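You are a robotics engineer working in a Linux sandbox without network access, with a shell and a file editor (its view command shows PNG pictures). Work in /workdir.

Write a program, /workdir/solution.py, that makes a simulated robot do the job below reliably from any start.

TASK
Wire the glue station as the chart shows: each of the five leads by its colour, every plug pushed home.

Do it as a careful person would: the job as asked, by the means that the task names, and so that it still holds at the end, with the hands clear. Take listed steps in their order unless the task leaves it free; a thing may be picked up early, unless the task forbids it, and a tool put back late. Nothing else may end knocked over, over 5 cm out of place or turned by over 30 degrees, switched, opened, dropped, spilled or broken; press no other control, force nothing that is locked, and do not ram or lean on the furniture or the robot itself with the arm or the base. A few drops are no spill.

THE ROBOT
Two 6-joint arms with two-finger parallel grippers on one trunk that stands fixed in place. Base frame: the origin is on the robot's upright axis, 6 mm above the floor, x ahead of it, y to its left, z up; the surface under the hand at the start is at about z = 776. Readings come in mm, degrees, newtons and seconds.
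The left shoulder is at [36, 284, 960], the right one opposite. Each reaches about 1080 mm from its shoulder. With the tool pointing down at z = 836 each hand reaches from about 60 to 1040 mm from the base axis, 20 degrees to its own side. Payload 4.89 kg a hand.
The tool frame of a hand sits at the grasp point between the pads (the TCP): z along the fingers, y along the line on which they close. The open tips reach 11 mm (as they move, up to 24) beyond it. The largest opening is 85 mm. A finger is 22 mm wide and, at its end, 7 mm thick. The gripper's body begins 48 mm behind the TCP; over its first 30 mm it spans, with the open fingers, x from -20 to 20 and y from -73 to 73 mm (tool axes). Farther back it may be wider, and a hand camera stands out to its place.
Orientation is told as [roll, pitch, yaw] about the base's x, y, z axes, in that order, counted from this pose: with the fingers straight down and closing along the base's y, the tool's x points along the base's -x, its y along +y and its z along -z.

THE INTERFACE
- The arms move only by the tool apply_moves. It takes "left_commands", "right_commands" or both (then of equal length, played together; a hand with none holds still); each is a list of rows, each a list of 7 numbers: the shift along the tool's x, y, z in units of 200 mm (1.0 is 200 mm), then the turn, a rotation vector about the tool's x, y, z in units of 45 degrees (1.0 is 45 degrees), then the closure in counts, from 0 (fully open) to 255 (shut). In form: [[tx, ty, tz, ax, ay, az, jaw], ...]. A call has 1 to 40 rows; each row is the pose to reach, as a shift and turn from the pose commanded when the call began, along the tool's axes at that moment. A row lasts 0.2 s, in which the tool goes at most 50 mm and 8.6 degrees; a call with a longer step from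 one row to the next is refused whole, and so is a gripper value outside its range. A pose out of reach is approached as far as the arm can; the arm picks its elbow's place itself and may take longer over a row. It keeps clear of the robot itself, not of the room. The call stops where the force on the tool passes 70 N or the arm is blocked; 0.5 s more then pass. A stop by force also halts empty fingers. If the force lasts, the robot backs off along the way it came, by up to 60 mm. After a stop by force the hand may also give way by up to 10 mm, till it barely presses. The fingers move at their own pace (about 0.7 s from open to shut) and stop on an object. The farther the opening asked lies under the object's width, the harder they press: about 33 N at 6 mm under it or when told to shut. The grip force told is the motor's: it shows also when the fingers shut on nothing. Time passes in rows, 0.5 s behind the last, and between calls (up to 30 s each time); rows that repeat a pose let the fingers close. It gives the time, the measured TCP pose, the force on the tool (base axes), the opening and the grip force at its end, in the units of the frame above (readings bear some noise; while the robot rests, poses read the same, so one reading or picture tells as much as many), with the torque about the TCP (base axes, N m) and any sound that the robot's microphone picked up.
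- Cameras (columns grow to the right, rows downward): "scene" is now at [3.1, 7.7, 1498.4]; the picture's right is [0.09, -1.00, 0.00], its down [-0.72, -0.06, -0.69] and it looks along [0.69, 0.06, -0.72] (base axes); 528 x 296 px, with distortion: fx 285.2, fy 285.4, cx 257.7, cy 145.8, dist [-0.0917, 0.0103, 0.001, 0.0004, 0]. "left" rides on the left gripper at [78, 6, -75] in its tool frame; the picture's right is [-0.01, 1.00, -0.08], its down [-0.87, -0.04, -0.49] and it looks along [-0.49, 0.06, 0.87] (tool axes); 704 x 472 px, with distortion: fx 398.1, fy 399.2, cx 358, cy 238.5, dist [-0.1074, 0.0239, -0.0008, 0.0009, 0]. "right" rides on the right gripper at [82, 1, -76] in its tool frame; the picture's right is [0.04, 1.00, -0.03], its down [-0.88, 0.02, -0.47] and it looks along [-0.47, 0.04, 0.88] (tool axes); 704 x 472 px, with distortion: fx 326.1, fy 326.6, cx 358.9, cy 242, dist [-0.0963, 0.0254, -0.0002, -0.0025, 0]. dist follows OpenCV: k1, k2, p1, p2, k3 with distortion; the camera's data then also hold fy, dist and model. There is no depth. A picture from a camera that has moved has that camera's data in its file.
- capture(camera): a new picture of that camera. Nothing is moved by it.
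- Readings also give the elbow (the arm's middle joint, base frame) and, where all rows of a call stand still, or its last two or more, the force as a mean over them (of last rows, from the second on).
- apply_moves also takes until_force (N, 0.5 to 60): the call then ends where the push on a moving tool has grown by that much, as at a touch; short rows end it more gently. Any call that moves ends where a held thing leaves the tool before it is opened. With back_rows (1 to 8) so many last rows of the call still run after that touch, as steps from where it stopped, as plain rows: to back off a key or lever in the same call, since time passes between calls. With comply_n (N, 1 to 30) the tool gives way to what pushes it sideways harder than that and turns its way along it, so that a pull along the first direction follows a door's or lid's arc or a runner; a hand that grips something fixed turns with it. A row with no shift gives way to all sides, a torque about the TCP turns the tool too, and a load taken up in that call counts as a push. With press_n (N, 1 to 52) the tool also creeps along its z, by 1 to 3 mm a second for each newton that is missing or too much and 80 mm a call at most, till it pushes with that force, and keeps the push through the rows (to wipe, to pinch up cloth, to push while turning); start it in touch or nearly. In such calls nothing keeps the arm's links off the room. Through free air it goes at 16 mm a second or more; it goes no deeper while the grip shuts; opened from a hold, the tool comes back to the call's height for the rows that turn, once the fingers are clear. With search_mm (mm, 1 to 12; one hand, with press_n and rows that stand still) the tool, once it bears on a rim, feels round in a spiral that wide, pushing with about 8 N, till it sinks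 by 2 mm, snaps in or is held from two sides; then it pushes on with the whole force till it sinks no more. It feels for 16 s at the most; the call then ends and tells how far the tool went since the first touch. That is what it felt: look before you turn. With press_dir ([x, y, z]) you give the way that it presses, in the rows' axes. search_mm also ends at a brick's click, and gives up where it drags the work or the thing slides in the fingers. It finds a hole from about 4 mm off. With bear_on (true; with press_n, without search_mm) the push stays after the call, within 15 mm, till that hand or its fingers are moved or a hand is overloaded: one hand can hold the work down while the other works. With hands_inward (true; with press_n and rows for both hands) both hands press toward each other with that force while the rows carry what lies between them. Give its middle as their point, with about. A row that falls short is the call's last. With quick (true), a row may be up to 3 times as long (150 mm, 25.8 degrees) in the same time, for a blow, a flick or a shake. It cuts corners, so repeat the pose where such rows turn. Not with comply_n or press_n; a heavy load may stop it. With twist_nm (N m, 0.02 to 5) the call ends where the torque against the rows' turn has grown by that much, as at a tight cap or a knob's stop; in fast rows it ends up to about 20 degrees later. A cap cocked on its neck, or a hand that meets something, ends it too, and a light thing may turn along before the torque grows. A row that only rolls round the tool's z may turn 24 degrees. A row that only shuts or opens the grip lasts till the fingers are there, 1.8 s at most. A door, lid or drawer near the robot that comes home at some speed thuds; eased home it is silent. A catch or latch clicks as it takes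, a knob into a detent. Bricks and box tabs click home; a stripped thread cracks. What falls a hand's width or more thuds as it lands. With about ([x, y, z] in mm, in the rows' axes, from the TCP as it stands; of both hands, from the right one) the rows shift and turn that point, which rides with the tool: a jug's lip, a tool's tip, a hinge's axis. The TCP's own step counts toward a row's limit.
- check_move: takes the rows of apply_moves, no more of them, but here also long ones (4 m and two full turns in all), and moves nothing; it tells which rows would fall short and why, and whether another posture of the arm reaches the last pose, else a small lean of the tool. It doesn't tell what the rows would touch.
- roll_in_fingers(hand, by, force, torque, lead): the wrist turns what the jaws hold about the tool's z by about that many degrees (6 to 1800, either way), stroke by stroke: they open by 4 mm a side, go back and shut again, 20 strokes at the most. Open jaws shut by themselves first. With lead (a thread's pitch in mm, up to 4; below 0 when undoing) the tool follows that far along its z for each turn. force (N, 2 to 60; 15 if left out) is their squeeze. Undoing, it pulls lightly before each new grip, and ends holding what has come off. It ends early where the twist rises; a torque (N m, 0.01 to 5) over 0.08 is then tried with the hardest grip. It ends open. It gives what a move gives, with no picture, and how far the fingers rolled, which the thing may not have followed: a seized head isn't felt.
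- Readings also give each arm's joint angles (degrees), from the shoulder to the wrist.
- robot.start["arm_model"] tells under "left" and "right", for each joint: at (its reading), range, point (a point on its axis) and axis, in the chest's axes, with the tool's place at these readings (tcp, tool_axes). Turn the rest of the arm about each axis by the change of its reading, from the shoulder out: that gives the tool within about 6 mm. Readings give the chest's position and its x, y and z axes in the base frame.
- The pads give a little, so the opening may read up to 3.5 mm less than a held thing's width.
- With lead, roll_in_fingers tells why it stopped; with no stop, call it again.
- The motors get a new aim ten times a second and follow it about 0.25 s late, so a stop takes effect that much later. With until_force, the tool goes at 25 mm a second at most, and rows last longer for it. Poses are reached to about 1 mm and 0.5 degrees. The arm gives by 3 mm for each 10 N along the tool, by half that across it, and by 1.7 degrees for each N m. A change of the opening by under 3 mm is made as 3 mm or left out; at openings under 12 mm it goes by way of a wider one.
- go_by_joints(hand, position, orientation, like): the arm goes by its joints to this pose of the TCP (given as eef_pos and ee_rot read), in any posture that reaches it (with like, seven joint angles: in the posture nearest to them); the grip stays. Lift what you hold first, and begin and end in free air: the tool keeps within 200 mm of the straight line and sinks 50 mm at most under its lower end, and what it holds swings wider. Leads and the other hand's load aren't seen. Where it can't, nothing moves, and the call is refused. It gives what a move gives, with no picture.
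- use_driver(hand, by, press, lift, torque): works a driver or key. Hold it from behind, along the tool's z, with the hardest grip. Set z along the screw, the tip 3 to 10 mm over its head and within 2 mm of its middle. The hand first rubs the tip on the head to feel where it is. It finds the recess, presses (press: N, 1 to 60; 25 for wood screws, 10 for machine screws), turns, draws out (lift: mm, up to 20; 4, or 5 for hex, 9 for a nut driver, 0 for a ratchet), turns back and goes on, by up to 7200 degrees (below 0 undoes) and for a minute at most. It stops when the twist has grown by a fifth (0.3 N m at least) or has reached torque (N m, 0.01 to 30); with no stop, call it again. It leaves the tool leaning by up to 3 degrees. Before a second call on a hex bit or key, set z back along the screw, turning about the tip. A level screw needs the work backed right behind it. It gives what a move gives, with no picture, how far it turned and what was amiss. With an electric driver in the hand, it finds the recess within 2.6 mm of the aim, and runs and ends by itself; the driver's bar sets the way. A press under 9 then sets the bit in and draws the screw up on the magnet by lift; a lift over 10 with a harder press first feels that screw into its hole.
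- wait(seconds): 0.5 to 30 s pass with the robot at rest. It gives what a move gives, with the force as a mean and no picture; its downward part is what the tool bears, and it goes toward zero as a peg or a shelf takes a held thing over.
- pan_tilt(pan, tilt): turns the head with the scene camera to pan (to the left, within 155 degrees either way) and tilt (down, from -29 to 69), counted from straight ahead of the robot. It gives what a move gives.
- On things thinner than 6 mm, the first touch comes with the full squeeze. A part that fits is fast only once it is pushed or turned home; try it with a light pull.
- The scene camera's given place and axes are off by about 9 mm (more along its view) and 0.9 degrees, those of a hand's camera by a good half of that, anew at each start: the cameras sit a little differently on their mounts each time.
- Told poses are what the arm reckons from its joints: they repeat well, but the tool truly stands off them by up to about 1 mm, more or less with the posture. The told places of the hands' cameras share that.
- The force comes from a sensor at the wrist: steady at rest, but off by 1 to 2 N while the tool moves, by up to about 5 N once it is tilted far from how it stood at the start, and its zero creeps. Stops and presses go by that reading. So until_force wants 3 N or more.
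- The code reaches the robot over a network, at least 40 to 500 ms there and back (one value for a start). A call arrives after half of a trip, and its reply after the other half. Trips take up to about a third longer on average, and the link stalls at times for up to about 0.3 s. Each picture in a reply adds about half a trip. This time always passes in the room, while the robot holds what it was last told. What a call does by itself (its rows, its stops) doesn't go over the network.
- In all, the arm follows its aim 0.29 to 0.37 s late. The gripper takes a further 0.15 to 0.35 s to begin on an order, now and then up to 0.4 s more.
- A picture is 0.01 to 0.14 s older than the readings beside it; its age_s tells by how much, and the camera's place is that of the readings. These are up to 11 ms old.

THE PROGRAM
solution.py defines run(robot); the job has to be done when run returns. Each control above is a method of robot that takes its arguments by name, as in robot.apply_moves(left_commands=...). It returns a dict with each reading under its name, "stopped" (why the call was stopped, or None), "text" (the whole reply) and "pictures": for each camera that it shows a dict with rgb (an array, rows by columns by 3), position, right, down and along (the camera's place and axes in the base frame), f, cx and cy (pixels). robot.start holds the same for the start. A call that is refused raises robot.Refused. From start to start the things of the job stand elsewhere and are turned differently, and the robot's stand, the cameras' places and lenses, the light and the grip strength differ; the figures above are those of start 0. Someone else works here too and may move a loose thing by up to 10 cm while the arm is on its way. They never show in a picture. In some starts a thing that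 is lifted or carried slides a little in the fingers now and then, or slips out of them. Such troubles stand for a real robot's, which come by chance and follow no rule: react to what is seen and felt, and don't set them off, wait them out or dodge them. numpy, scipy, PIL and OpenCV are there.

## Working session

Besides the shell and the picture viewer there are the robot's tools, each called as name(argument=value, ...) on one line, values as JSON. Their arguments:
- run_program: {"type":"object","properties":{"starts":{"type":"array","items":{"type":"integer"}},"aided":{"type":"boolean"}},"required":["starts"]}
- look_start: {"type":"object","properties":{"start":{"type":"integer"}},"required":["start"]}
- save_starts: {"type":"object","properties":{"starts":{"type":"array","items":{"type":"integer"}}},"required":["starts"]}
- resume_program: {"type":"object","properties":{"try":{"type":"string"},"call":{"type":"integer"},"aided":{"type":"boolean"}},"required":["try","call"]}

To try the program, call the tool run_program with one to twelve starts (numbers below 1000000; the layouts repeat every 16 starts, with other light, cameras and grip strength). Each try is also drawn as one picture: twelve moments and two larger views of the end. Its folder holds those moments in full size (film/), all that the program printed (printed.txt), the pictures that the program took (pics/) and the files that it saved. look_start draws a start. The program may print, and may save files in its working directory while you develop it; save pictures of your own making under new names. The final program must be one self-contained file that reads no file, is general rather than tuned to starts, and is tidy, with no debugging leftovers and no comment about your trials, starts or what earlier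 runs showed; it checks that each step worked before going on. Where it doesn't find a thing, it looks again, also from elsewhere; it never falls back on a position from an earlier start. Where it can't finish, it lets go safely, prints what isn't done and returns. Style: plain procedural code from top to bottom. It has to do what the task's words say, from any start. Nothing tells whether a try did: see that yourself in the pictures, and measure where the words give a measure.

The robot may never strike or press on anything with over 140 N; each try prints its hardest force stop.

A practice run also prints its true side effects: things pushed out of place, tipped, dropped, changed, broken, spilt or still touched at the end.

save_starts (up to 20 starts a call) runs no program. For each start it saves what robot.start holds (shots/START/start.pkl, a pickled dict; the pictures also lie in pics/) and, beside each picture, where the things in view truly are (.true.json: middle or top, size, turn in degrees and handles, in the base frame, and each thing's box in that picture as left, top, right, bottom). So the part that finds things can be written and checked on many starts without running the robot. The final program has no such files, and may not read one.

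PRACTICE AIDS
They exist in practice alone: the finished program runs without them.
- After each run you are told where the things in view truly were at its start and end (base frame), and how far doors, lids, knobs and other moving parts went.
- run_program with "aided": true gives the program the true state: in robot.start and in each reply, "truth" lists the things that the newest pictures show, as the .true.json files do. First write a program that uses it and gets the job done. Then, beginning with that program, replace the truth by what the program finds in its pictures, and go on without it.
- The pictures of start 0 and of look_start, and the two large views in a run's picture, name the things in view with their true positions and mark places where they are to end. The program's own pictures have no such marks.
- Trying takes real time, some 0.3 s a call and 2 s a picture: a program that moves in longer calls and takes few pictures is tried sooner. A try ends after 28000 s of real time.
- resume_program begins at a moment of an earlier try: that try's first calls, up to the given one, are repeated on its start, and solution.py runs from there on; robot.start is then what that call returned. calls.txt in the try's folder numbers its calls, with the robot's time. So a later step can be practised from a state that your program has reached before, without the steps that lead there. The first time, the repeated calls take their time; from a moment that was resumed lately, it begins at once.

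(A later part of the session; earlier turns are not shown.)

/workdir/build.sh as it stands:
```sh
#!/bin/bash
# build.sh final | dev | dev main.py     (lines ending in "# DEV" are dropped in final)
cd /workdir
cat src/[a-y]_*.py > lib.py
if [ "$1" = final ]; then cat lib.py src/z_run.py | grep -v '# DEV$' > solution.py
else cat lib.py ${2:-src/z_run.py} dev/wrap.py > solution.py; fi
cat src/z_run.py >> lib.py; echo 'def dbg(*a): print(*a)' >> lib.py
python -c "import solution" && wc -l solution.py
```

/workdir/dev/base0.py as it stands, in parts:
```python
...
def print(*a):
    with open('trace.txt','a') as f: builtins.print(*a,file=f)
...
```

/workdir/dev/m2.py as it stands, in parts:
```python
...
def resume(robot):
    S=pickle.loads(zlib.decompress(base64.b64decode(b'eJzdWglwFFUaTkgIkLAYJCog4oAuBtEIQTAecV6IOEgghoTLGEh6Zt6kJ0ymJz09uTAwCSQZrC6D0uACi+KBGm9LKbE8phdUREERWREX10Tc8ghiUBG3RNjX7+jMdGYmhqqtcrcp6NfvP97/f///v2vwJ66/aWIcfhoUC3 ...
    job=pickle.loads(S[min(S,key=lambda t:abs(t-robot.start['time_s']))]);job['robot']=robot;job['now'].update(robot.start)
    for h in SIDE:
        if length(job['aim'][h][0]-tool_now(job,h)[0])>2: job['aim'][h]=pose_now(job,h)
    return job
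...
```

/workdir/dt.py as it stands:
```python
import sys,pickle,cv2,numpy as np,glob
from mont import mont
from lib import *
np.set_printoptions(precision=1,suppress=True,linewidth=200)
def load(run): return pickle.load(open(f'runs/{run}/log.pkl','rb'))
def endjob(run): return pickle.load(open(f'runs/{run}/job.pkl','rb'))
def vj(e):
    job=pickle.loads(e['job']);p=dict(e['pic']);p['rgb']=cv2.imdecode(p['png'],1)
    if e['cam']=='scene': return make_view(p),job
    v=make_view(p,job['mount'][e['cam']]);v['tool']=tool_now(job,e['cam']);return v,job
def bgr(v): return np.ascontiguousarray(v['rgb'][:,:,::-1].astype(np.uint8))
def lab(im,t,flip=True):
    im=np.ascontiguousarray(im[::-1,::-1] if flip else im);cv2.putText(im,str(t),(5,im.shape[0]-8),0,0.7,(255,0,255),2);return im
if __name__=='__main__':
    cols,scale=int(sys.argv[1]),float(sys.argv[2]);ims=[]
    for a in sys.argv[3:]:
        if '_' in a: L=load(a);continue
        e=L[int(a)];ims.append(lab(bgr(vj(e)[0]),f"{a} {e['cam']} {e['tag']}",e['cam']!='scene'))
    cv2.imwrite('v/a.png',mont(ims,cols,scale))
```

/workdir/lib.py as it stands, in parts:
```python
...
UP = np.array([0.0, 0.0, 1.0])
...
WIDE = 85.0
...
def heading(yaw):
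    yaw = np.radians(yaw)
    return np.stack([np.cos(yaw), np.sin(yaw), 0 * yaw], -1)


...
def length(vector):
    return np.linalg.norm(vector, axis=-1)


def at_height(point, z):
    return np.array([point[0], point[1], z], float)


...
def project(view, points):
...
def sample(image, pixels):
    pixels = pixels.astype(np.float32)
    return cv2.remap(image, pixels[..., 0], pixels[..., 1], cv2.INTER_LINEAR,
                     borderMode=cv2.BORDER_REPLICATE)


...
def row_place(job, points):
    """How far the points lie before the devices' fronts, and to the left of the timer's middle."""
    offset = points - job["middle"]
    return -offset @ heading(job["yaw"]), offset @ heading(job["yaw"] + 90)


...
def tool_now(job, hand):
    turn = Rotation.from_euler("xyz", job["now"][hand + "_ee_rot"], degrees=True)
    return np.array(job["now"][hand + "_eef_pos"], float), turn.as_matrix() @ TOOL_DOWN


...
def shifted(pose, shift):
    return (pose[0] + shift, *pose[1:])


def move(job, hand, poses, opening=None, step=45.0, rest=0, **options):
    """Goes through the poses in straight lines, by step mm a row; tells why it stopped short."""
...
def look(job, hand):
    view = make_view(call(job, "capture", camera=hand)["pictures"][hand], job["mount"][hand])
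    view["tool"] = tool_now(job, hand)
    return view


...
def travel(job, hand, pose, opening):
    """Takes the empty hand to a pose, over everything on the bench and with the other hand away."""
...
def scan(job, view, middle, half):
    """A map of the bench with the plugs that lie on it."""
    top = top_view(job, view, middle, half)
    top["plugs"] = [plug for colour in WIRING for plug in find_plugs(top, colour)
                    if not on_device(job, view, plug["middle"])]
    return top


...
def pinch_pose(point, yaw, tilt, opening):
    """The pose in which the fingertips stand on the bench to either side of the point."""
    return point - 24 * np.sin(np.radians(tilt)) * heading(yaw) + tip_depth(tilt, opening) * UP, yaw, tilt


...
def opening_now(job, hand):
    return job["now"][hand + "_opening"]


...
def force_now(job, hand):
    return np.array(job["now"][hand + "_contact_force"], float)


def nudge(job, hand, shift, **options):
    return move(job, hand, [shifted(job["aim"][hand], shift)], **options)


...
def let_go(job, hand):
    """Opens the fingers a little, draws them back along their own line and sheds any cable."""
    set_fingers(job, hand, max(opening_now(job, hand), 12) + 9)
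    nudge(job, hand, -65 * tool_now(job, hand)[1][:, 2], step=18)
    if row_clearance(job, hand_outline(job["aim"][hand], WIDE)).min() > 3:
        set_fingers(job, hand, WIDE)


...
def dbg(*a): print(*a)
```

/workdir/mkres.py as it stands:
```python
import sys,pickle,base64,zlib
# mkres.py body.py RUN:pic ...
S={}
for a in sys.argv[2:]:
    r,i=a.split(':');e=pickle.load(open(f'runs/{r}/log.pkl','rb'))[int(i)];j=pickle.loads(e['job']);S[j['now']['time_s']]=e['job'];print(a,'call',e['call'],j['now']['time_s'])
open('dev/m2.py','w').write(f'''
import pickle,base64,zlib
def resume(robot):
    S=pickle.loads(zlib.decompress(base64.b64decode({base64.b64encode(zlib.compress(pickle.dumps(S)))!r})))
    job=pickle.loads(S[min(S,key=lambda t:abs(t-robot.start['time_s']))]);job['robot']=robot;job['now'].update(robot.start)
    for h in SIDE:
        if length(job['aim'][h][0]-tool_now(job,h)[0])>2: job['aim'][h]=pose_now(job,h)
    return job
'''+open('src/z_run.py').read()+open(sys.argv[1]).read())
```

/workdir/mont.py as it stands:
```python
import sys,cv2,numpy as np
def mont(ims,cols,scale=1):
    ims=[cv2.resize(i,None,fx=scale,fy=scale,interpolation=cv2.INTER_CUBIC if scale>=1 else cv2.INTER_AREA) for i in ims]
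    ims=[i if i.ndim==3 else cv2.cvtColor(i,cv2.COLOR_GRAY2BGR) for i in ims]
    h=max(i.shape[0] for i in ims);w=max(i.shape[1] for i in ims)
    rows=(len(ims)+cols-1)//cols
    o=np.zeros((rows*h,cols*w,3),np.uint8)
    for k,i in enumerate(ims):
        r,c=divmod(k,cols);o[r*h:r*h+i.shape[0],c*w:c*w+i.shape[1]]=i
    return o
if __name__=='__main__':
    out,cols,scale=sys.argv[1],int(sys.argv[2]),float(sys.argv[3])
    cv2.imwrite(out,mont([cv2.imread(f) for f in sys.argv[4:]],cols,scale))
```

View /workdir/v/a.png

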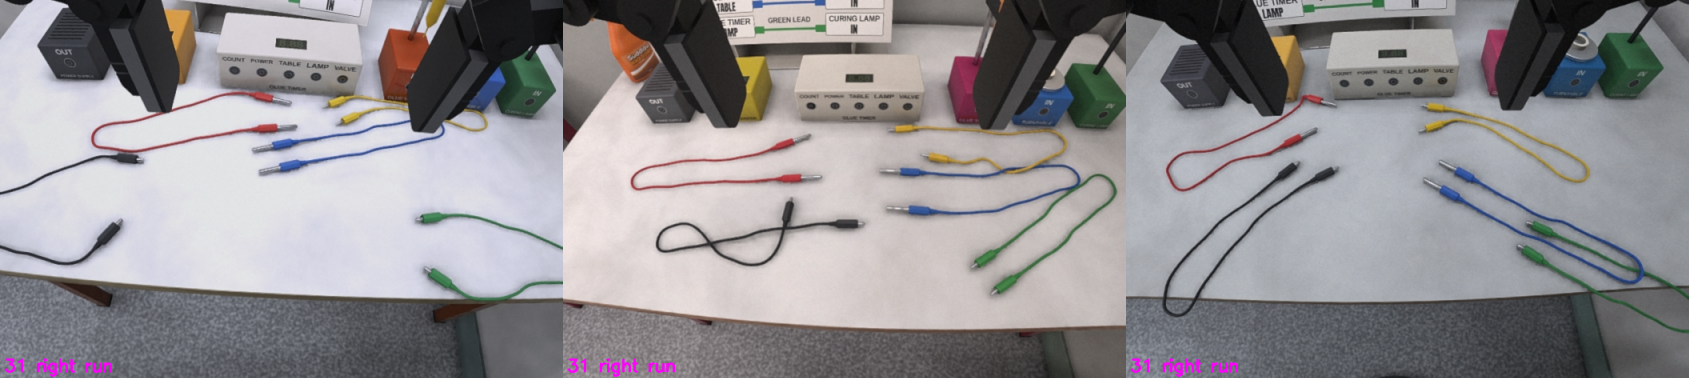

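run_program(starts=[17,18,19,20,21,22,23,24,26,28,29,30], aided=true)

```text
start 17: the program ran to its end; ended at 1633 s after 765 calls; force stops 0; side effects: none; picture: runs/018_start17/film.png
truly, at the start (base frame, mm): black lead middle [617.0, 130.0, 700.0]; black plug middle [654.0, -12.0, 704.0], turned -170.0 degrees; black plug middle [670.0, 3.0, 704.0], turned 16.0 degrees; yellow lead middle [795.0, -161.0, 700.0]; yellow plug middle [761.0, -28.0, 704.0], turned -137.0 degrees; yellow plug middle [774.0, -12.0, 704.0], turned 158.0 degrees; red lead middle [619.0, 248.0, 701.0]; red plug middle [714.0, 145.0, 704.0], turned -161.0 degrees; red plug middle [736.0, 138.0, 704.0], turned -50.0 degrees; blue lead middle [628.0, -243.0, 702.0]; blue plug middle [662.0, -121.0, 704.0], turned -21.0 degrees; blue plug middle [705.0, -94.0, 704.0], turned -2.0 degrees; green lead middle [714.0, -344.0, 700.0]; green plug middle [613.0, -271.0, 704.0], turned -3.0 degrees; green plug middle [652.0, -227.0, 704.0], turned -168.0 degrees
truly, at the end (base frame, mm): black lead middle [755.0, 213.0, 714.0]; black plug middle [827.0, 54.0, 737.0], turned 102.0 degrees; black plug middle [809.0, 354.0, 737.0], turned 130.0 degrees; yellow lead middle [703.0, 193.0, 723.0]; yellow plug middle [826.0, 98.0, 737.0], turned -88.0 degrees; yellow plug middle [820.0, 213.0, 737.0], turned 98.0 degrees; red lead middle [620.0, 255.0, 700.0]; red plug middle [718.0, 143.0, 704.0], turned -131.0 degrees; red plug middle [735.0, 145.0, 704.0], turned 48.0 degrees; blue lead middle [722.0, -121.0, 716.0]; blue plug middle [839.0, 12.0, 737.0], turned 70.0 degrees; blue plug middle [856.0, -289.0, 737.0], turned -35.0 degrees; green lead middle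 [755.0, -217.0, 719.0]; green plug middle [831.0, -32.0, 736.0], turned 61.0 degrees; green plug middle [853.0, -397.0, 737.0], turned -27.0 degrees
truly, parts that move: bench cleaner bottle trigger turns from 0 (shut) to 20 (open) degrees: -0 at the start, -0 to -0 on the way, -0 at the end
Not done: the red lead is not plugged into VALVE.
Not done: the red lead is not plugged into glue valve.

start 18: the program ran to its end; ended at 1677 s after 767 calls; force stops 0; side effects: none; picture: runs/018_start18/film.png
truly, at the start (base frame, mm): black lead middle [580.0, 205.0, 706.0]; black plug middle [547.0, 71.0, 710.0], turned -132.0 degrees; black plug middle [659.0, 67.0, 710.0], turned -52.0 degrees; yellow lead middle [748.0, -393.0, 707.0]; yellow plug middle [727.0, -258.0, 710.0], turned 55.0 degrees; yellow plug middle [761.0, -241.0, 710.0], turned 26.0 degrees; red lead middle [723.0, 14.0, 706.0]; red plug middle [705.0, -140.0, 710.0], turned 163.0 degrees; red plug middle [769.0, -137.0, 710.0], turned -68.0 degrees; blue lead middle [692.0, -299.0, 706.0]; blue plug middle [639.0, -149.0, 710.0], turned -97.0 degrees; blue plug middle [676.0, -140.0, 710.0], turned -67.0 degrees; green lead middle [482.0, -480.0, 706.0]; green plug middle [470.0, -335.0, 710.0], turned -44.0 degrees; green plug middle [554.0, -346.0, 710.0], turned 169.0 degrees
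truly, at the end (base frame, mm): black lead middle [677.0, 46.0, 723.0]; black plug middle [780.0, -122.0, 742.0], turned 131.0 degrees; black plug middle [812.0, 182.0, 742.0], turned 170.0 degrees; yellow lead middle [688.0, -90.0, 722.0]; yellow plug middle [786.0, -81.0, 742.0], turned 94.0 degrees; yellow plug middle [799.0, 39.0, 742.0], turned 84.0 degrees; red lead middle [621.0, -273.0, 721.0]; red plug middle [777.0, -249.0, 742.0], turned -61.0 degrees; red plug middle [765.0, -360.0, 742.0], turned 142.0 degrees; blue lead middle [702.0, -344.0, 722.0]; blue plug middle [786.0, -166.0, 742.0], turned 75.0 degrees; blue plug middle [753.0, -469.0, 742.0], turned 74.0 degrees; green lead middle [646.0, -383.0, 721.0]; green plug middle [771.0, -206.0, 742.0], turned 44.0 degrees; green plug middle [731.0, -577.0, 742.0], turned 22.0 degrees

start 19: the program ran to its end; ended at 1211 s after 535 calls; force stops 0; side effects: none; picture: runs/018_start19/film.png
truly, at the start (base frame, mm): black lead middle [637.0, 67.0, 768.0]; black plug middle [634.0, -100.0, 770.0], turned -154.0 degrees; black plug middle [682.0, -38.0, 770.0], turned 65.0 degrees; yellow lead middle [722.0, -419.0, 768.0]; yellow plug middle [697.0, -227.0, 770.0], turned -91.0 degrees; yellow plug middle [777.0, -317.0, 770.0], turned -143.0 degrees; red lead middle [787.0, 189.0, 767.0]; red plug middle [804.0, 6.0, 770.0], turned 14.0 degrees; red plug middle [827.0, 43.0, 770.0], turned -22.0 degrees; blue lead middle [727.0, -289.0, 767.0]; blue plug middle [777.0, -151.0, 770.0], turned -157.0 degrees; blue plug middle [819.0, -147.0, 770.0], turned 6.0 degrees; green lead middle [500.0, -411.0, 749.0]; green plug middle [559.0, -281.0, 770.0], turned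 -58.0 degrees; green plug middle [626.0, -300.0, 770.0], turned -53.0 degrees
truly, at the end (base frame, mm): black lead middle [748.0, 77.0, 780.0]; black plug middle [868.0, -99.0, 803.0], turned 93.0 degrees; black plug middle [889.0, 237.0, 802.0], turned 123.0 degrees; yellow lead middle [802.0, -90.0, 787.0]; yellow plug middle [882.0, 81.0, 802.0], turned -73.0 degrees; yellow plug middle [873.0, -57.0, 803.0], turned -81.0 degrees; red lead middle [706.0, -266.0, 790.0]; red plug middle [871.0, -226.0, 803.0], turned -92.0 degrees; red plug middle [864.0, -354.0, 803.0], turned -148.0 degrees; blue lead middle [799.0, -282.0, 786.0]; blue plug middle [876.0, -142.0, 802.0], turned -93.0 degrees; blue plug middle [856.0, -473.0, 803.0], turned 86.0 degrees; green lead middle [739.0, -385.0, 779.0]; green plug middle [863.0, -184.0, 803.0], turned -85.0 degrees; green plug middle [838.0, -592.0, 802.0], turned -94.0 degrees
truly, parts that move: bench cleaner bottle trigger turns from 0 (shut) to 20 (open) degrees: -0 at the start, -0 to -0 on the way, -0 at the end

start 20: the program ran to its end; ended at 1437 s after 662 calls; force stops 0; side effects: none; picture: runs/018_start20/film.png
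truly, at the start (base frame, mm): black lead middle [540.0, 352.0, 793.0]; black plug middle [592.0, 188.0, 799.0], turned -74.0 degrees; black plug middle [605.0, 247.0, 799.0], turned 165.0 degrees; yellow lead middle [827.0, -53.0, 795.0]; yellow plug middle [858.0, 106.0, 799.0], turned 41.0 degrees; red lead middle [682.0, 346.0, 795.0]; red plug middle [755.0, 167.0, 799.0], turned 168.0 degrees; red plug middle [793.0, 237.0, 799.0], turned -78.0 degrees; blue lead middle [698.0, -180.0, 796.0]; blue plug middle [687.0, -5.0, 799.0], turned -2.0 degrees; blue plug middle [730.0, -8.0, 799.0], turned -1.0 degrees; green lead middle [648.0, -167.0, 797.0]; green plug middle [541.0, -50.0, 799.0], turned -154.0 degrees; green plug middle [578.0, -20.0, 799.0], turned 52.0 degrees
truly, at the end (base frame, mm): black lead middle [738.0, 314.0, 808.0]; black plug middle [870.0, 138.0, 834.0], turned 118.0 degrees; yellow lead middle [808.0, 272.0, 824.0]; yellow plug middle [872.0, 184.0, 834.0], turned -38.0 degrees; yellow plug middle [873.0, 322.0, 833.0], turned 91.0 degrees; red lead middle [763.0, -5.0, 815.0]; red plug middle [879.0, -127.0, 834.0], turned 90.0 degrees; red plug middle [880.0, 1.0, 834.0], turned -116.0 degrees; blue lead middle [741.0, -69.0, 810.0]; blue plug middle [880.0, 92.0, 834.0], turned -76.0 degrees; blue plug middle [879.0, -249.0, 834.0], turned -39.0 degrees; green lead middle [764.0, -162.0, 809.0]; green plug middle [869.0, 47.0, 834.0], turned 90.0 degrees

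start 21: the program ran to its end; ended at 849 s after 414 calls; force stops 0; side effects: none; picture: runs/018_start21/film.png
truly, at the start (base frame, mm): black lead middle [619.0, 148.0, 708.0]; black plug middle [513.0, 75.0, 711.0], turned 177.0 degrees; black plug middle [564.0, -13.0, 711.0], turned 6.0 degrees; yellow lead middle [752.0, -288.0, 706.0]; yellow plug middle [736.0, -120.0, 711.0], turned -132.0 degrees; yellow plug middle [730.0, -205.0, 711.0], turned -115.0 degrees; red lead middle [699.0, 173.0, 707.0]; red plug middle [658.0, 37.0, 711.0], turned -141.0 degrees; red plug middle [779.0, 19.0, 711.0], turned -126.0 degrees; blue lead middle [646.0, -256.0, 707.0]; blue plug middle [590.0, -93.0, 711.0], turned -155.0 degrees; blue plug middle [699.0, -105.0, 711.0], turned 0.0 degrees; green lead middle [565.0, -300.0, 707.0]; green plug middle [520.0, -186.0, 711.0], turned -34.0 degrees; green plug middle [545.0, -145.0, 711.0], turned 40.0 degrees
truly, at the end (base frame, mm): black lead middle [712.0, 219.0, 722.0]; black plug middle [779.0, 76.0, 746.0], turned -86.0 degrees; black plug middle [754.0, 381.0, 745.0], turned -180.0 degrees; yellow lead middle [659.0, 155.0, 723.0]; yellow plug middle [768.0, 237.0, 746.0], turned -73.0 degrees; yellow plug middle [776.0, 122.0, 745.0], turned 109.0 degrees; red lead middle [680.0, -60.0, 726.0]; red plug middle [808.0, -166.0, 746.0], turned -76.0 degrees; red plug middle [800.0, -60.0, 746.0], turned 76.0 degrees; blue lead middle [673.0, -135.0, 720.0]; blue plug middle [793.0, 31.0, 746.0], turned -72.0 degrees; blue plug middle [817.0, -277.0, 746.0], turned -39.0 degrees; green lead middle [693.0, -211.0, 722.0]; green plug middle [786.0, -16.0, 746.0], turned -69.0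 degrees; green plug middle [814.0, -388.0, 745.0], turned -40.0 degrees
truly, parts that move: bench cleaner bottle trigger turns from 0 (shut) to 20 (open) degrees: -0 at the start, -0 to -0 on the way, -0 at the end

start 22: the program ran to its end; ended at 927 s after 420 calls; force stops 0; side effects: none; picture: runs/018_start22/film.png
truly, at the start (base frame, mm): black lead middle [513.0, 198.0, 717.0]; black plug middle [527.0, 46.0, 721.0], turned -128.0 degrees; black plug middle [630.0, 105.0, 721.0], turned -9.0 degrees; yellow lead middle [749.0, -139.0, 718.0]; yellow plug middle [751.0, 23.0, 721.0], turned -97.0 degrees; yellow plug middle [763.0, -26.0, 721.0], turned 16.0 degrees; red lead middle [707.0, 227.0, 719.0]; red plug middle [670.0, 59.0, 721.0], turned -142.0 degrees; red plug middle [729.0, 142.0, 721.0], turned 67.0 degrees; blue lead middle [644.0, -119.0, 717.0]; blue plug middle [507.0, -10.0, 721.0], turned -88.0 degrees; blue plug middle [635.0, -23.0, 721.0], turned -91.0 degrees; green lead middle [639.0, -288.0, 720.0]; green plug middle [574.0, -201.0, 721.0], turned -7.0 degrees; green plug middle [538.0, -164.0, 722.0], turned -46.0 degrees; wiring chart middle [1021.0, 68.0, 880.0], turned -82.0 degrees
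truly, at the end (base frame, mm): black lead middle [638.0, 209.0, 732.0]; black plug middle [775.0, 72.0, 755.0], turned 135.0 degrees; black plug middle [741.0, 375.0, 755.0], turned 151.0 degrees; yellow lead middle [704.0, 71.0, 737.0]; yellow plug middle [759.0, 232.0, 755.0], turned -83.0 degrees; yellow plug middle [772.0, 117.0, 755.0], turned -74.0 degrees; red lead middle [700.0, -62.0, 732.0]; red plug middle [812.0, -168.0, 755.0], turned -140.0 degrees; red plug middle [800.0, -62.0, 755.0], turned 113.0 degrees; blue lead middle [719.0, -100.0, 742.0]; blue plug middle [790.0, 28.0, 755.0], turned -78.0 degrees; blue plug middle [824.0, -277.0, 755.0], turned 95.0 degrees; green lead middle [720.0, -211.0, 747.0]; green plug middle [826.0, -388.0, 755.0], turned 38.0 degrees; green plug middle [785.0, -18.0, 755.0], turned 93.0 degrees
truly, parts that move: bench cleaner bottle trigger turns from 0 (shut) to 20 (open) degrees: -0 at the start, -0 to -0 on the way, -0 at the end

start 23: the program ran to its end; ended at 1127 s after 522 calls; force stops 0; side effects: none; picture: runs/018_start23/film.png
truly, at the start (base frame, mm): black lead middle [687.0, 181.0, 704.0]; black plug middle [581.0, 99.0, 707.0], turned 172.0 degrees; black plug middle [597.0, 61.0, 706.0], turned -150.0 degrees; yellow lead middle [713.0, -370.0, 705.0]; yellow plug middle [773.0, -233.0, 707.0], turned -119.0 degrees; yellow plug middle [807.0, -250.0, 707.0], turned -122.0 degrees; red lead middle [655.0, 92.0, 704.0]; red plug middle [733.0, -46.0, 706.0], turned -141.0 degrees; red plug middle [764.0, -23.0, 706.0], turned -147.0 degrees; blue lead middle [711.0, -219.0, 703.0]; blue plug middle [624.0, -85.0, 706.0], turned -150.0 degrees; blue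 plug middle [659.0, -68.0, 706.0], turned -154.0 degrees; green lead middle [626.0, -400.0, 704.0]; green plug middle [549.0, -273.0, 706.0], turned -161.0 degrees; green plug middle [584.0, -258.0, 706.0], turned 88.0 degrees
truly, at the end (base frame, mm): black lead middle [755.0, 71.0, 731.0]; black plug middle [833.0, 261.0, 737.0], turned 102.0 degrees; black plug middle [827.0, -47.0, 738.0], turned 179.0 degrees; yellow lead middle [768.0, -34.0, 727.0]; yellow plug middle [830.0, -8.0, 737.0], turned -40.0 degrees; yellow plug middle [833.0, 117.0, 737.0], turned 90.0 degrees; red lead middle [746.0, -138.0, 719.0]; red plug middle [833.0, -285.0, 737.0], turned -91.0 degrees; red plug middle [834.0, -169.0, 737.0], turned 124.0 degrees; blue lead middle [767.0, -221.0, 734.0]; blue plug middle [837.0, -89.0, 737.0], turned -91.0 degrees; blue plug middle [831.0, -394.0, 737.0], turned -92.0 degrees; green lead middle [759.0, -286.0, 717.0]; green plug middle [819.0, -504.0, 737.0], turned 87.0 degrees; green plug middle [826.0, -130.0, 737.0], turned -82.0 degrees

start 24: the program ran to its end; ended at 1080 s after 552 calls; force stops 1, the hardest at 84 N; side effects: none; picture: runs/018_start24/film.png
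truly, at the start (base frame, mm): black lead middle [595.0, 122.0, 795.0]; black plug middle [574.0, -41.0, 799.0], turned -132.0 degrees; black plug middle [663.0, -34.0, 799.0], turned -124.0 degrees; yellow lead middle [801.0, -307.0, 826.0]; yellow plug middle [725.0, -170.0, 799.0], turned 32.0 degrees; yellow plug middle [763.0, -149.0, 799.0], turned 51.0 degrees; red lead middle [739.0, 143.0, 795.0]; red plug middle [717.0, -37.0, 799.0], turned -130.0 degrees; red plug middle [773.0, -15.0, 799.0], turned 141.0 degrees; blue lead middle [680.0, -276.0, 795.0]; blue plug middle [618.0, -108.0, 799.0], turned -60.0 degrees; blue plug middle [659.0, -98.0, 799.0], turned -27.0 degrees; green lead middle [565.0, -292.0, 796.0]; green plug middle [531.0, -138.0, 799.0], turned -50.0 degrees; green plug middle [571.0, -129.0, 799.0], turned 63.0 degrees
truly, at the end (base frame, mm): black lead middle [668.0, 180.0, 809.0]; black plug middle [800.0, 19.0, 835.0], turned 86.0 degrees; black plug middle [781.0, 362.0, 835.0], turned 97.0 degrees; yellow lead middle [696.0, 203.0, 819.0]; yellow plug middle [800.0, 66.0, 835.0], turned 92.0 degrees; yellow plug middle [791.0, 202.0, 835.0], turned 93.0 degrees; red lead middle [764.0, -79.0, 827.0]; red plug middle [818.0, -122.0, 835.0], turned 110.0 degrees; red plug middle [825.0, -247.0, 835.0], turned 93.0 degrees; blue lead middle [691.0, -222.0, 815.0]; blue plug middle [814.0, -28.0, 835.0], turned 22.0 degrees; blue plug middle [832.0, -370.0, 835.0], turned 100.0 degrees; green lead middle [699.0, -291.0, 811.0]; green plug middle [805.0, -75.0, 835.0], turned 24.0 degrees; green plug middle [828.0, -493.0, 835.0], turned -1.0 degrees

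start 26: the program ran to its end; ended at 1343 s after 681 calls; force stops 0; side effects: none; picture: runs/018_start26/film.png
truly, at the start (base frame, mm): black lead middle [670.0, 26.0, 699.0]; black plug middle [615.0, -125.0, 702.0], turned 89.0 degrees; black plug middle [681.0, -96.0, 702.0], turned -165.0 degrees; yellow lead middle [850.0, -237.0, 699.0]; yellow plug middle [762.0, -111.0, 702.0], turned 68.0 degrees; red lead middle [811.0, 97.0, 699.0]; red plug middle [838.0, -64.0, 702.0], turned 60.0 degrees; red plug middle [873.0, -26.0, 702.0], turned -17.0 degrees; blue lead middle [750.0, -305.0, 699.0]; blue plug middle [719.0, -155.0, 702.0], turned -136.0 degrees; blue plug middle [757.0, -152.0, 702.0], turned -26.0 degrees; green lead middle [598.0, -506.0, 699.0]; green plug middle [626.0, -374.0, 702.0], turned -56.0 degrees; green plug middle [675.0, -390.0, 702.0], turned -167.0 degrees
truly, at the end (base frame, mm): black lead middle [810.0, 52.0, 713.0]; black plug middle [894.0, -89.0, 733.0], turned -164.0 degrees; black plug middle [908.0, 212.0, 734.0], turned 86.0 degrees; yellow lead middle [763.0, 4.0, 710.0]; yellow plug middle [903.0, 71.0, 734.0], turned -69.0 degrees; yellow plug middle [899.0, -48.0, 734.0], turned -7.0 degrees; red lead middle [827.0, -280.0, 725.0]; red plug middle [893.0, -324.0, 734.0], turned -92.0 degrees; red plug middle [898.0, -213.0, 734.0], turned -92.0 degrees; blue lead middle [776.0, -284.0, 714.0]; blue plug middle [901.0, -131.0, 734.0], turned -20.0 degrees; blue plug middle [888.0, -431.0, 734.0], turned 75.0 degrees; green lead middle [782.0, -339.0, 715.0]; green plug middle [891.0, -171.0, 734.0], turned 18.0 degrees; green plug middle [874.0, -538.0, 733.0], turned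 -16.0 degrees
truly, parts that move: bench cleaner bottle trigger turns from 0 (shut) to 20 (open) degrees: -0 at the start, -0 to -0 on the way, -0 at the end

start 28: the program ran to its end; ended at 1831 s after 741 calls; force stops 1, the hardest at 86 N; side effects: none; picture: runs/018_start28/film.png
truly, at the start (base frame, mm): black lead middle [678.0, 225.0, 768.0]; black plug middle [577.0, 92.0, 767.0], turned 162.0 degrees; black plug middle [622.0, 112.0, 767.0], turned -71.0 degrees; yellow lead middle [729.0, -260.0, 763.0]; yellow plug middle [789.0, -94.0, 767.0], turned 125.0 degrees; yellow plug middle [830.0, -177.0, 767.0], turned -158.0 degrees; red lead middle [717.0, 295.0, 766.0]; red plug middle [773.0, 134.0, 767.0], turned -35.0 degrees; red plug middle [809.0, 155.0, 767.0], turned 25.0 degrees; blue lead middle [662.0, -138.0, 764.0]; blue plug middle [715.0, 23.0, 767.0], turned -26.0 degrees; blue plug middle [752.0, 6.0, 767.0], turned -24.0 degrees; green lead middle [588.0, -244.0, 765.0]; green plug middle [582.0, -65.0, 767.0], turned 6.0 degrees; green plug middle [587.0, -121.0, 767.0], turned 3.0 degrees
truly, at the end (base frame, mm): black lead middle [722.0, 231.0, 788.0]; black plug middle [721.0, 156.0, 767.0], turned 36.0 degrees; black plug middle [814.0, 358.0, 801.0], turned -22.0 degrees; yellow lead middle [698.0, 183.0, 779.0]; yellow plug middle [822.0, 203.0, 801.0], turned 84.0 degrees; yellow plug middle [826.0, 71.0, 801.0], turned -22.0 degrees; red lead middle [700.0, -212.0, 780.0]; red plug middle [840.0, -109.0, 801.0], turned 164.0 degrees; red plug middle [843.0, -231.0, 801.0], turned -89.0 degrees; blue lead middle [706.0, -204.0, 778.0]; blue plug middle [837.0, -19.0, 801.0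], turned -29.0 degrees; green lead middle [694.0, -240.0, 781.0]; green plug middle [828.0, -64.0, 801.0], turned 63.0 degrees; green plug middle [681.0, -294.0, 772.0], turned 6.0 degrees
truly, parts that move: bench cleaner bottle trigger turns from 0 (shut) to 20 (open) degrees: -0 at the start, -0 to -0 on the way, -0 at the end
Not done: the green lead is not plugged into curing lamp.
Not done: the black lead is not plugged into POWER.

start 29: the program ran to its end; ended at 1396 s after 734 calls; force stops 0; side effects: none; picture: runs/018_start29/film.png
truly, at the start (base frame, mm): black lead middle [599.0, 281.0, 769.0]; black plug middle [584.0, 120.0, 773.0], turned -137.0 degrees; black plug middle [714.0, 142.0, 773.0], turned 177.0 degrees; yellow lead middle [806.0, -272.0, 770.0]; yellow plug middle [715.0, -189.0, 773.0], turned -97.0 degrees; yellow plug middle [752.0, -108.0, 773.0], turned -138.0 degrees; red lead middle [784.0, 310.0, 769.0]; red plug middle [796.0, 156.0, 773.0], turned 164.0 degrees; red plug middle [816.0, 149.0, 773.0], turned -43.0 degrees; blue lead middle [649.0, -186.0, 770.0]; blue plug middle [620.0, -15.0, 773.0], turned -179.0 degrees; blue plug middle [662.0, -14.0, 773.0], turned -100.0 degrees; green lead middle [598.0, -313.0, 769.0]; green plug middle [587.0, -152.0, 773.0], turned 98.0 degrees; green plug middle [645.0, -157.0, 773.0], turned 45.0 degrees
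truly, at the end (base frame, mm): black lead middle [756.0, 219.0, 785.0]; black plug middle [856.0, 46.0, 806.0], turned 126.0 degrees; yellow lead middle [716.0, 164.0, 782.0]; yellow plug middle [867.0, 226.0, 806.0], turned -92.0 degrees; yellow plug middle [860.0, 89.0, 806.0], turned 66.0 degrees; red lead middle [705.0, -96.0, 789.0]; red plug middle [861.0, -84.0, 806.0], turned -135.0 degrees; red plug middle [854.0, -211.0, 806.0], turned 88.0 degrees; blue lead middle [745.0, -204.0, 788.0]; blue plug middle [864.0, 2.0, 806.0], turned 83.0 degrees; blue plug middle [847.0, -330.0, 806.0], turned -106.0 degrees; green lead middle [728.0, -239.0, 782.0]; green plug middle [852.0, -40.0, 805.0], turned -36.0 degrees; green plug middle [831.0, -449.0, 806.0], turned 64.0 degrees

start 30: the program ran to its end; ended at 802 s after 399 calls; force stops 0; side effects: none; picture: runs/018_start30/film.png
truly, at the start (base frame, mm): black lead middle [550.0, 153.0, 773.0]; black plug middle [539.0, -15.0, 777.0], turned 13.0 degrees; black plug middle [614.0, 18.0, 777.0], turned -26.0 degrees; yellow lead middle [727.0, -309.0, 774.0]; yellow plug middle [699.0, -163.0, 777.0], turned -164.0 degrees; yellow plug middle [777.0, -144.0, 777.0], turned 164.0 degrees; red lead middle [654.0, 327.0, 773.0]; red plug middle [735.0, 148.0, 777.0], turned 102.0 degrees; red plug middle [753.0, 232.0, 777.0], turned 0.0 degrees; blue lead middle [685.0, -144.0, 774.0]; blue plug middle [667.0, 14.0, 777.0], turned -38.0 degrees; blue plug middle [768.0, -1.0, 777.0], turned -53.0 degrees; green lead middle [656.0, -284.0, 776.0]; green plug middle [593.0, -118.0, 777.0], turned 29.0 degrees; green plug middle [621.0, -154.0, 777.0], turned -54.0 degrees
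truly, at the end (base frame, mm): black lead middle [681.0, 186.0, 787.0]; black plug middle [822.0, 27.0, 810.0], turned -60.0 degrees; black plug middle [798.0, 366.0, 809.0], turned -96.0 degrees; yellow lead middle [725.0, 53.0, 788.0]; yellow plug middle [812.0, 209.0, 809.0], turned 95.0 degrees; yellow plug middle [821.0, 70.0, 809.0], turned 52.0 degrees; red lead middle [716.0, -138.0, 785.0]; red plug middle [850.0, -230.0, 809.0], turned -126.0 degrees; red plug middle [841.0, -101.0, 809.0], turned -103.0 degrees; blue lead middle [739.0, -219.0, 793.0]; blue plug middle [835.0, -15.0, 809.0], turned 73.0 degrees; green lead middle [797.0, -314.0, 802.0]; green plug middle [828.0, -60.0, 810.0], turned -111.0 degrees; green plug middle [857.0, -472.0, 810.0], turned 122.0 degrees
```

```bash
cd /workdir && cat > summ.py <<'E'
import sys,re,glob
# one line per work step; flags unusual events
for r in [x for a in sys.argv[1:] for x in sorted(glob.glob(f'runs/{a}' + ('' if '_' in a else '_*')))]:
    out=[];cur=[];pic='';t='';g='';n=0;w=0;dn=0;chk=[]
    for l in open(f'{r}/trace.txt'):
        m=re.search(r'#(\d+) t=(\S+)',l)
        if m: t=m[2];c=m[1]
        m=re.search(r' op ([\d.]+)(.*)',l)
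        if m:
            op=m[1];rest=m[2];f=l.split()[2];dn+=f=='reach_down' and 'stopped' in rest
            if 'HEARD' in rest and 'HEARD snap ' not in rest: cur.append(f'!{rest.split("HEARD")[1].split("stopped")[0].strip()}#{c}')
            if 'stopped' in rest and ('changed by as much' not in rest or f in('carry','take')): cur.append(f'!{f}:{rest.split("):")[-1][1:48].replace("the force on the tool passed its limit at","F").replace("the held thing left the tool; the commanded","left").replace("the force on the tool changed","snag     ")[:6].strip()}#{c}')
        m=re.search(r'pic (\d+) \w+ overview',l)
        if m: pic=m[1]
        if re.search(r'pic \d+ \w+ find_hole',l): n+=1
        if l.startswith('choose_grip'): m=re.search(r'kind:(\w+).*back:(\S+),.*draw:(\d+)',l);g=(m[1][0]+(m[2] if m[1]=='cable' else '')+('d' if m[3]!='0' else '')) if m else 'none'
        if l.startswith('measure_lie'):
            m=re.search(r'pitch:(\S+), raised:(-?[\d.]+)',l)
            if abs(float(m[1]))+float(m[2])>0: cur.append(f'p{float(m[1]):.0f}/{float(m[2]):.0f}')
        if l.startswith('reach_down'):
            left=float(l.split()[-1])
            if dn>1 or left>5.5: cur.append(f'rake{dn}:{left:.0f}')
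            dn=0
        if l.startswith('take'): cur.append(g+('-MISS' if 'None' in l else '' if 11.3<float(op)<13.7 else f'({op})'))
        if l.startswith('wiggle'): w+=1
        if l.startswith('push_boot'): cur.append('B'+'~'*w+('' if 'True' in l else '-GONE'));w=0
        if l.startswith('plug_in'): cur.append((f'x{n} ' if n!=1 else '')+l.split(',')[2].strip()[:4]+('' if 'True' in l else '-FAIL'));n=0
        if l.startswith('PLUG'): col=l.split()[1][:3]+('HANG' if l.split()[-1]=='0.0' else '')
        if l.startswith('work_on'):
            if not(len(cur)==2 and cur[0]=='w' and len(cur[1])==4): out.append(f"{pic}{l[9]}.{col} "+' '.join(cur or ['UNSEEN']))
            else: out.append('+')
            cur=[]
        if l.startswith('check_socket'): out.append('CHK '+l.split(',')[1].split(')')[0]+' '+' '.join(cur) if cur else 'v');cur=[]
        if 'Error' in l or 'Refused' in l: out.append(l.strip())
    print(r[5:],t,re.sub(r'([+v])\|(?=[+v])',r'\1','|'.join(out+cur)),open(f'{r}/printed.txt').read().strip()[:200])
E
python summ.py 018
```

```text
018_start17 1632/1937 30r.yel rake1:10 b-MISS|32r.yel rake4:12 b-MISS|34r.yel rake4:12 b-MISS|36r.yel rake1:11 b-MISS|38r.blu w B turn|44r.blu w B TABL|50r.gre w B curi|56r.gre p3/0 w B~~~~ LAMP|62l.red rake4:12 wd-MISS|66l.red rake4:8 wd-MISS|70l.bla rake4:4 w B POWE|76l.bla w B powe|82l.red p3/0 rake4:12 wd-MISS|88l.red rake4:9 wd-MISS|96r.yel rake1:12 b-MISS|102r.yel c136(2.7)|104r.yel c160(2.7)|106l.yel w B COUN|112l.yel wd B toy |122l.red rake4:12 bd-MISS|128r.red wd-MISS|136r.red rake4:9 c40-MISS Not done: the red lead is not plugged into VALVE.
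Not done: the red lead is not plugged into glue valve.
018_start18 1676/2896 30r.yel c232(2.9)|31l.red c172(3.3)|32r.yel wd x6 COUN-FAIL|+|47r.yel p8/0 w toy |53r.blu wd turn|++++|83l.red UNSEEN|85r.red bd|87r.red rake4:3 w !carry:snag#412 x0 glue-FAIL|91r.red w !carry:snag#431 x0 glue-FAIL|95r.red rake2:1 !take:snag#455 wd !carry:snag#456 x0 glue-FAIL|++|111r.red p0/5 rake2:0 wd !carry:snag#536 x0 glue-FAIL|115r.red !take:snag#550 bd|117r.red p0/4 w !carry:snag#569 x0 glue-FAIL|121r.red p5/0 rake3:0 !take:left#598 wd !carry:snag#599 x0 glue-FAIL|125r.red p-5/7 wd !carry:snag#619 x0 glue-FAIL|129r.red !take:snag#633 bd|131r.red p7/0 rake4:12 w-MISS|135r.red b|137r.red p4/0 w !carry:snag#698 x0 glue-FAIL|141r.red rake3:2 wd glue|vvvvvvvvvv 
018_start19 1210/1863 30r.blu b|32r.yel b|34l.red w|+|42r.yel rake4:4 wd x3 toy |50r.blu p7/0 w TABL|56l.blu rake2:4 bd|58r.blu wd !carry:snag#278 x0 turn-FAIL|62r.blu p8/0 wd turn|+++|86l.bla b|88l.red c40(3.0)|+++vvvvvvvvvv 
018_start20 1436/2296 32r.yel c244(3.5)|33l.yel p15/0 rake4:13 w-MISS|37l.yel rake4:11 wd-MISS|41l.yel p5/0 rake4:13 w-MISS|++|57r.gre wd curi|++|75l.red p7/0 rake4:4 w x6 glue-FAIL !carry:snag#415 !carry:snag#416|85r.red p-20/10 wd x2 glue|91r.yel rake4:14 bd-MISS|++|105r.yel c184(3.5)|106l.yel p-7/3 rake2:1 wd COUN|112l.yel p7/0 rake3:0 w B~ toy |vvvvvvvvvv 
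018_start21 849/1245 30r.yel b|32l.red c124(3.0)|34r.yel wd COUN|40l.yel p5/0 w toy |+++++|75l.red rake2:-0 wd glue|++vvvvvvvvvv 
018_start22 927/1342 30r.yel b(14.4)|32r.yel c148(3.3)|+|39l.red rake2:-0 w glue|+|50r.yel wd toy |56r.blu rake2:0 c40(3.3)|58r.blu p9/0 w turn|+|70r.gre p5/0 rake2:0 w curi|+++vvvvvvvvvv 
018_start23 1127/2047 30r.yel b|32r.yel p4/0 w COUN|37l.red wd VALV|43l.yel bd|45r.yel p6/0 w x3 toy |53l.red c40(3.1)|55r.red p7/0 w glue|61l.gre w B LAMP|67r.blu c40(3.6)|69l.gre b|+|77r.blu wd turn|83r.blu b|+|91r.bla rake2:0 w POWE|+vvvvvvvvvv 
018_start24 1080/1647 30r.yel b|32l.red b(13.7)|34r.yel b|+|41r.yel w(13.7) toy |47r.blu w B turn|53r.blu w B TABL|+|65r.gre w B LAMP|71l.red wd(13.7) VALV|77l.red w(13.7)|79r.red w(13.7) B glue|84l.bla rake2:1 w(13.7) !carry:snag#433 x0 powe-FAIL|88l.bla !travel:F 84#439 w(14.4) B~~~~ powe|94l.bla w(13.7) B POWE|vvvvvvvvvv 
018_start26 1343/2386 30r.yel bd|32r.yel w B COUN|++|50r.blu rake2:4 b|52r.blu rake4:8 b-MISS|54r.blu b|56r.blu wd B turn|++|74l.bla w B powe|80l.red c124(2.3)|82l.bla w B POWE|88r.red rake2:-0 w(17.7) !carry:snag#464|92r.red UNSEEN|94r.red c64 !carry:snag#480|96r.red p19/0 w x6 VALV-FAIL|106r.red p10/0 w B VALV|112r.red p7/0 w B glue|vvvvvvvvvv 
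018_start28 1831/3093 +|35r.yel c76(3.6)|+|43l.red c124(3.6)|45r.yel p4/0 w COUN|51r.red p5/0 wd B glue|+|63r.blu wd TABL|+|75r.gre w !carry:snag#321 x0 curi-FAIL|79r.gre rake4:8 b-MISS|81r.gre rake3:4 bd !carry:snag#375|83r.gre rake4:8 bd-MISS|85r.gre rake4:8 bd-MISS|87l.bla wd x3 powe|95l.bla UNSEEN|97l.bla UNSEEN|99l.bla UNSEEN|105l.bla c40(3.2)|107l.bla !travel:F 86#513|109l.bla UNSEEN|111l.bla rake4:14 b-MISS|113l.bla p-20/35 b-MISS|117l.bla p30/10 rake4:10 w-MISS|123l.bla bd-MISS|125l.bla bd(9.7)|127l.bla p-14/7 wd(6.9) !carry:snag#629|131l.bla rake4:4 c124-MISS|136r.bla rake4:18 b-MISS|142r.gre rake4:8 bd-MISS Not done: the green lead is not plugged into curing lamp.
Not done: the black lead is not plugged into POWER.
018_start29 1396/2009 30l.red rake1:8 b-MISS|32l.red b|34r.yel b|36r.yel w B COUN|42r.yel bd|44l.yel w B toy |50r.blu w B turn|56r.blu w B TABL|62r.gre w B curi|68r.gre w B LAMP|74l.red b|76l.red rake4:8 wd-MISS|80l.bla p4/0 rake2:0 !take:snag#432 wd(14.0) !carry:snag#433 x0 powe-FAIL !carry:snag#434|84l.bla p3/0 rake2:-0 !take:snag#458 wd !carry:snag#459 x0 powe-FAIL !carry:snag#460|88l.bla w B powe|94l.red rake4:8 bd-MISS|96l.red rake2:0 wd B VALV|102l.red rake4:12 bd-MISS|104l.red p20/7 bd|109l.bla w B POWE|115l.red wd B glue|vvvvvvvvvv 
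018_start30 802/1226 ++|42r.yel wd toy |48r.blu w B TABL|54r.blu wd turn|60r.red p5/0 rake2:0 wd glue|++++vvvvvvvvvv 
```

```bash
cd /workdir; cat > gv.py <<'E'
# gv.py RUN idx.. : top view round the grip that followed inspect picture idx
from dt import *
import re
ims=[]
for a in sys.argv[1:]:
    if '_' in a: L=load(a);T=open(f'runs/{a}/trace.txt').read();continue
    e=L[int(a)];v,job=vj(e);t=T[T.index(f' pic {a} '):];t=t[:t.index('work_on')]
    G=re.findall(r'choose_grip.*kind:(\w+), point:\[(.*?)\], yaw:(\S+), tilt:(\S+), opening:(\S+),',t)
    if G: k,p,yaw,tilt,op=G[-1];p=np.array([float(x) for x in p.split()])+6.3*UP;yaw=float(yaw);op=float(op)
    else: p=np.array([float(x) for x in re.findall(r'PLUG \w+ \[(.*?)\]',T[:T.index(f' pic {a} ')])[-1].split()]);k='-'
    R=75;u,w=np.mgrid[R:-R:400j,R:-R:400j];A=np.array([heading(job['yaw']),heading(job['yaw']+90)])
    im=np.ascontiguousarray(sample(v['rgb'],project(v,p+u[...,None]*A[0]+w[...,None]*A[1]))[:,:,::-1].astype(np.uint8))
    px=lambda q:tuple(int(x) for x in ((R-(A@(q-p)))*400/(2*R))[::-1])
    if G:
      for s in (1,-1): cv2.polylines(im,[np.int32([px(p+x*heading(yaw)+s*(op/2+y)*heading(yaw+90)) for x,y in((-11,0),(11,0),(11,7),(-11,7))])],True,(255,255,0),1)
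    ims.append(lab(im,f"{a} {k} b{row_place(job,p)[0]:.0f}",False))
cv2.imwrite('v/a.png',mont(ims,4,1))
E
python gv.py 018_start17 31 33 63 67 018_start20 34 38 018_start29 77 103; sed -n '/pic 33 /,/work_on/p' runs/018_start17/trace.txt | grep "#" | cut -d' ' -f3,5,8-20 | head -12
```

```text
#81 33
#82 travel [763.6, -34.8, 746.6] [-0.2, -0.2, 117.8] F [-0.6, 0.1, 0.7] op 19.1 g0
#83 reach_down [764.0, -34.9, 734.0] [-0.2, -0.2, 117.8] F [0.0, 0.2, 1.1] op 19.1 g0
#84 nudge [764.7, -34.6, 734.0] [0.0, -0.1, 117.8] F [-0.9, -0.4, 6.2] op 19.1 g0
#85 nudge [765.2, -34.9, 732.0] [-0.3, -0.1, 117.8] F [0.9, -0.7, 4.4] op 38.4 g1
#86 reach_down [763.4, -34.9, 744.4] [0.5, 0.0, 118.3] F [0.0, 0.2, -0.8] op 38.4 g0
#87 nudge [763.5, -34.9, 744.6] [0.5, 0.0, 118.3] F [0.3, 0.1, -0.7] op 19.1 g0
#88 reach_down [764.0, -34.4, 733.9] [-0.1, 0.0, 117.9] F [0.2, 0.5, 0.5] op 19.1 g0
#89 nudge [764.4, -34.2, 733.7] [-0.3, 0.0, 117.9] F [-0.9, 0.3, 5.7] op 19.1 g0
#90 nudge [765.1, -34.8, 732.2] [-0.1, 0.2, 117.8] F [0.6, -1.2, 4.1] op 38.4 g1
#91 reach_down [763.8, -34.5, 744.0] [0.1, 0.1, 117.9] F [0.0, 0.5, -0.5] op 38.4 g0
#92 nudge [763.9, -34.5, 744.2] [0.1, 0.1, 117.9] F [-0.3, 0.3, -0.6] op 19.1 g0
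```

View /workdir/v/a.png

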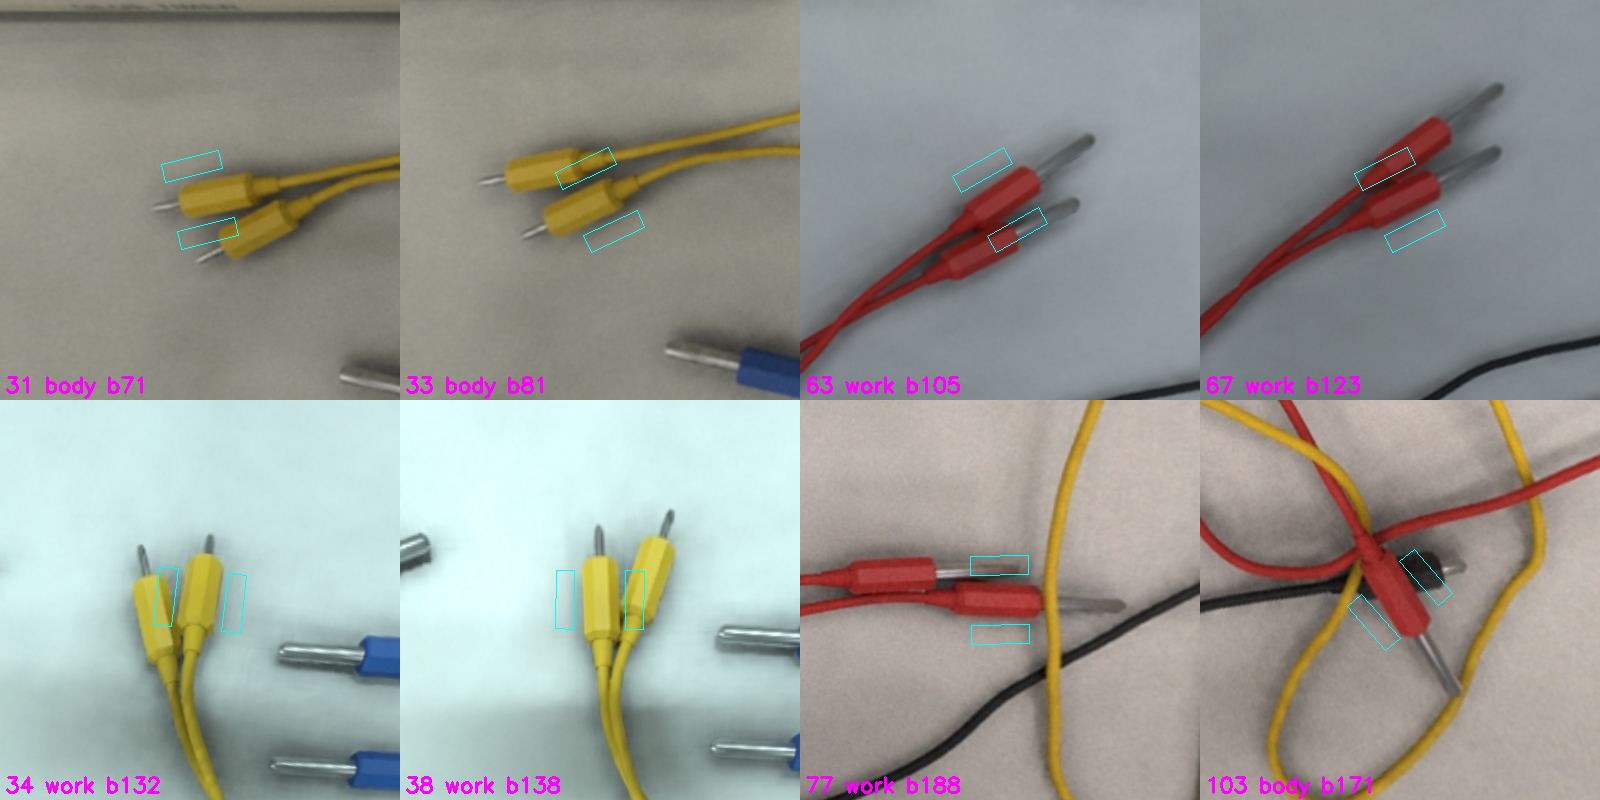

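```bash
cd /workdir && cat > dev/b.py <<'E'

def run(robot):
    job=resume(robot);hand=job['hand'];above=job['aim'][hand]
    mid=at_height(above[0],job['table'][hand]+6.3)
    def see():
        top = scan(job, look(job, hand), mid, (170, 170))
        P=sorted(top['plugs'],key=lambda p:length(p['middle']-mid))[:2]
        dbg('R',[(p['colour'],p['middle'],round(p['yaw'])) for p in P]);return P
    plug=max(see(),key=lambda p:row_place(job,p['middle'])[0]);tilt=0 if plug['colour']=='yellow' else 30
    pose=pinch_pose(at_height(plug['middle'],job['table'][hand]),plug['yaw'],tilt,13)
    travel(job,hand,shifted(pose,20*UP),6)
    move(job,hand,[shifted(pose,-5*UP)],step=2.5,until_force=4)
    def rd(): dbg('R',force_now(job,hand),tool_now(job,hand)[0]-pose[0],opening_now(job,hand))
    rd()
    nudge(job,hand,-2.5*UP,rest=1);rd()
    for o in (9.3,12.6,16):
        nudge(job,hand,-1.7*UP,opening=o,rest=2);rd()
    move(job,hand,[shifted(pose,-5*UP)],step=2.5,until_force=4);rd();look(job,hand)
    let_go(job,hand);travel(job,hand,above,WIDE)
    see()
E
python mkres.py dev/b.py 018_start17:31 018_start17:63 018_start20:34 && bash build.sh dev dev/m2.py
```

```text
018_start17:31 call 72 128.5
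018_start17:63 call 314 644.4
018_start20:34 call 88 173.0
1409 solution.py
```

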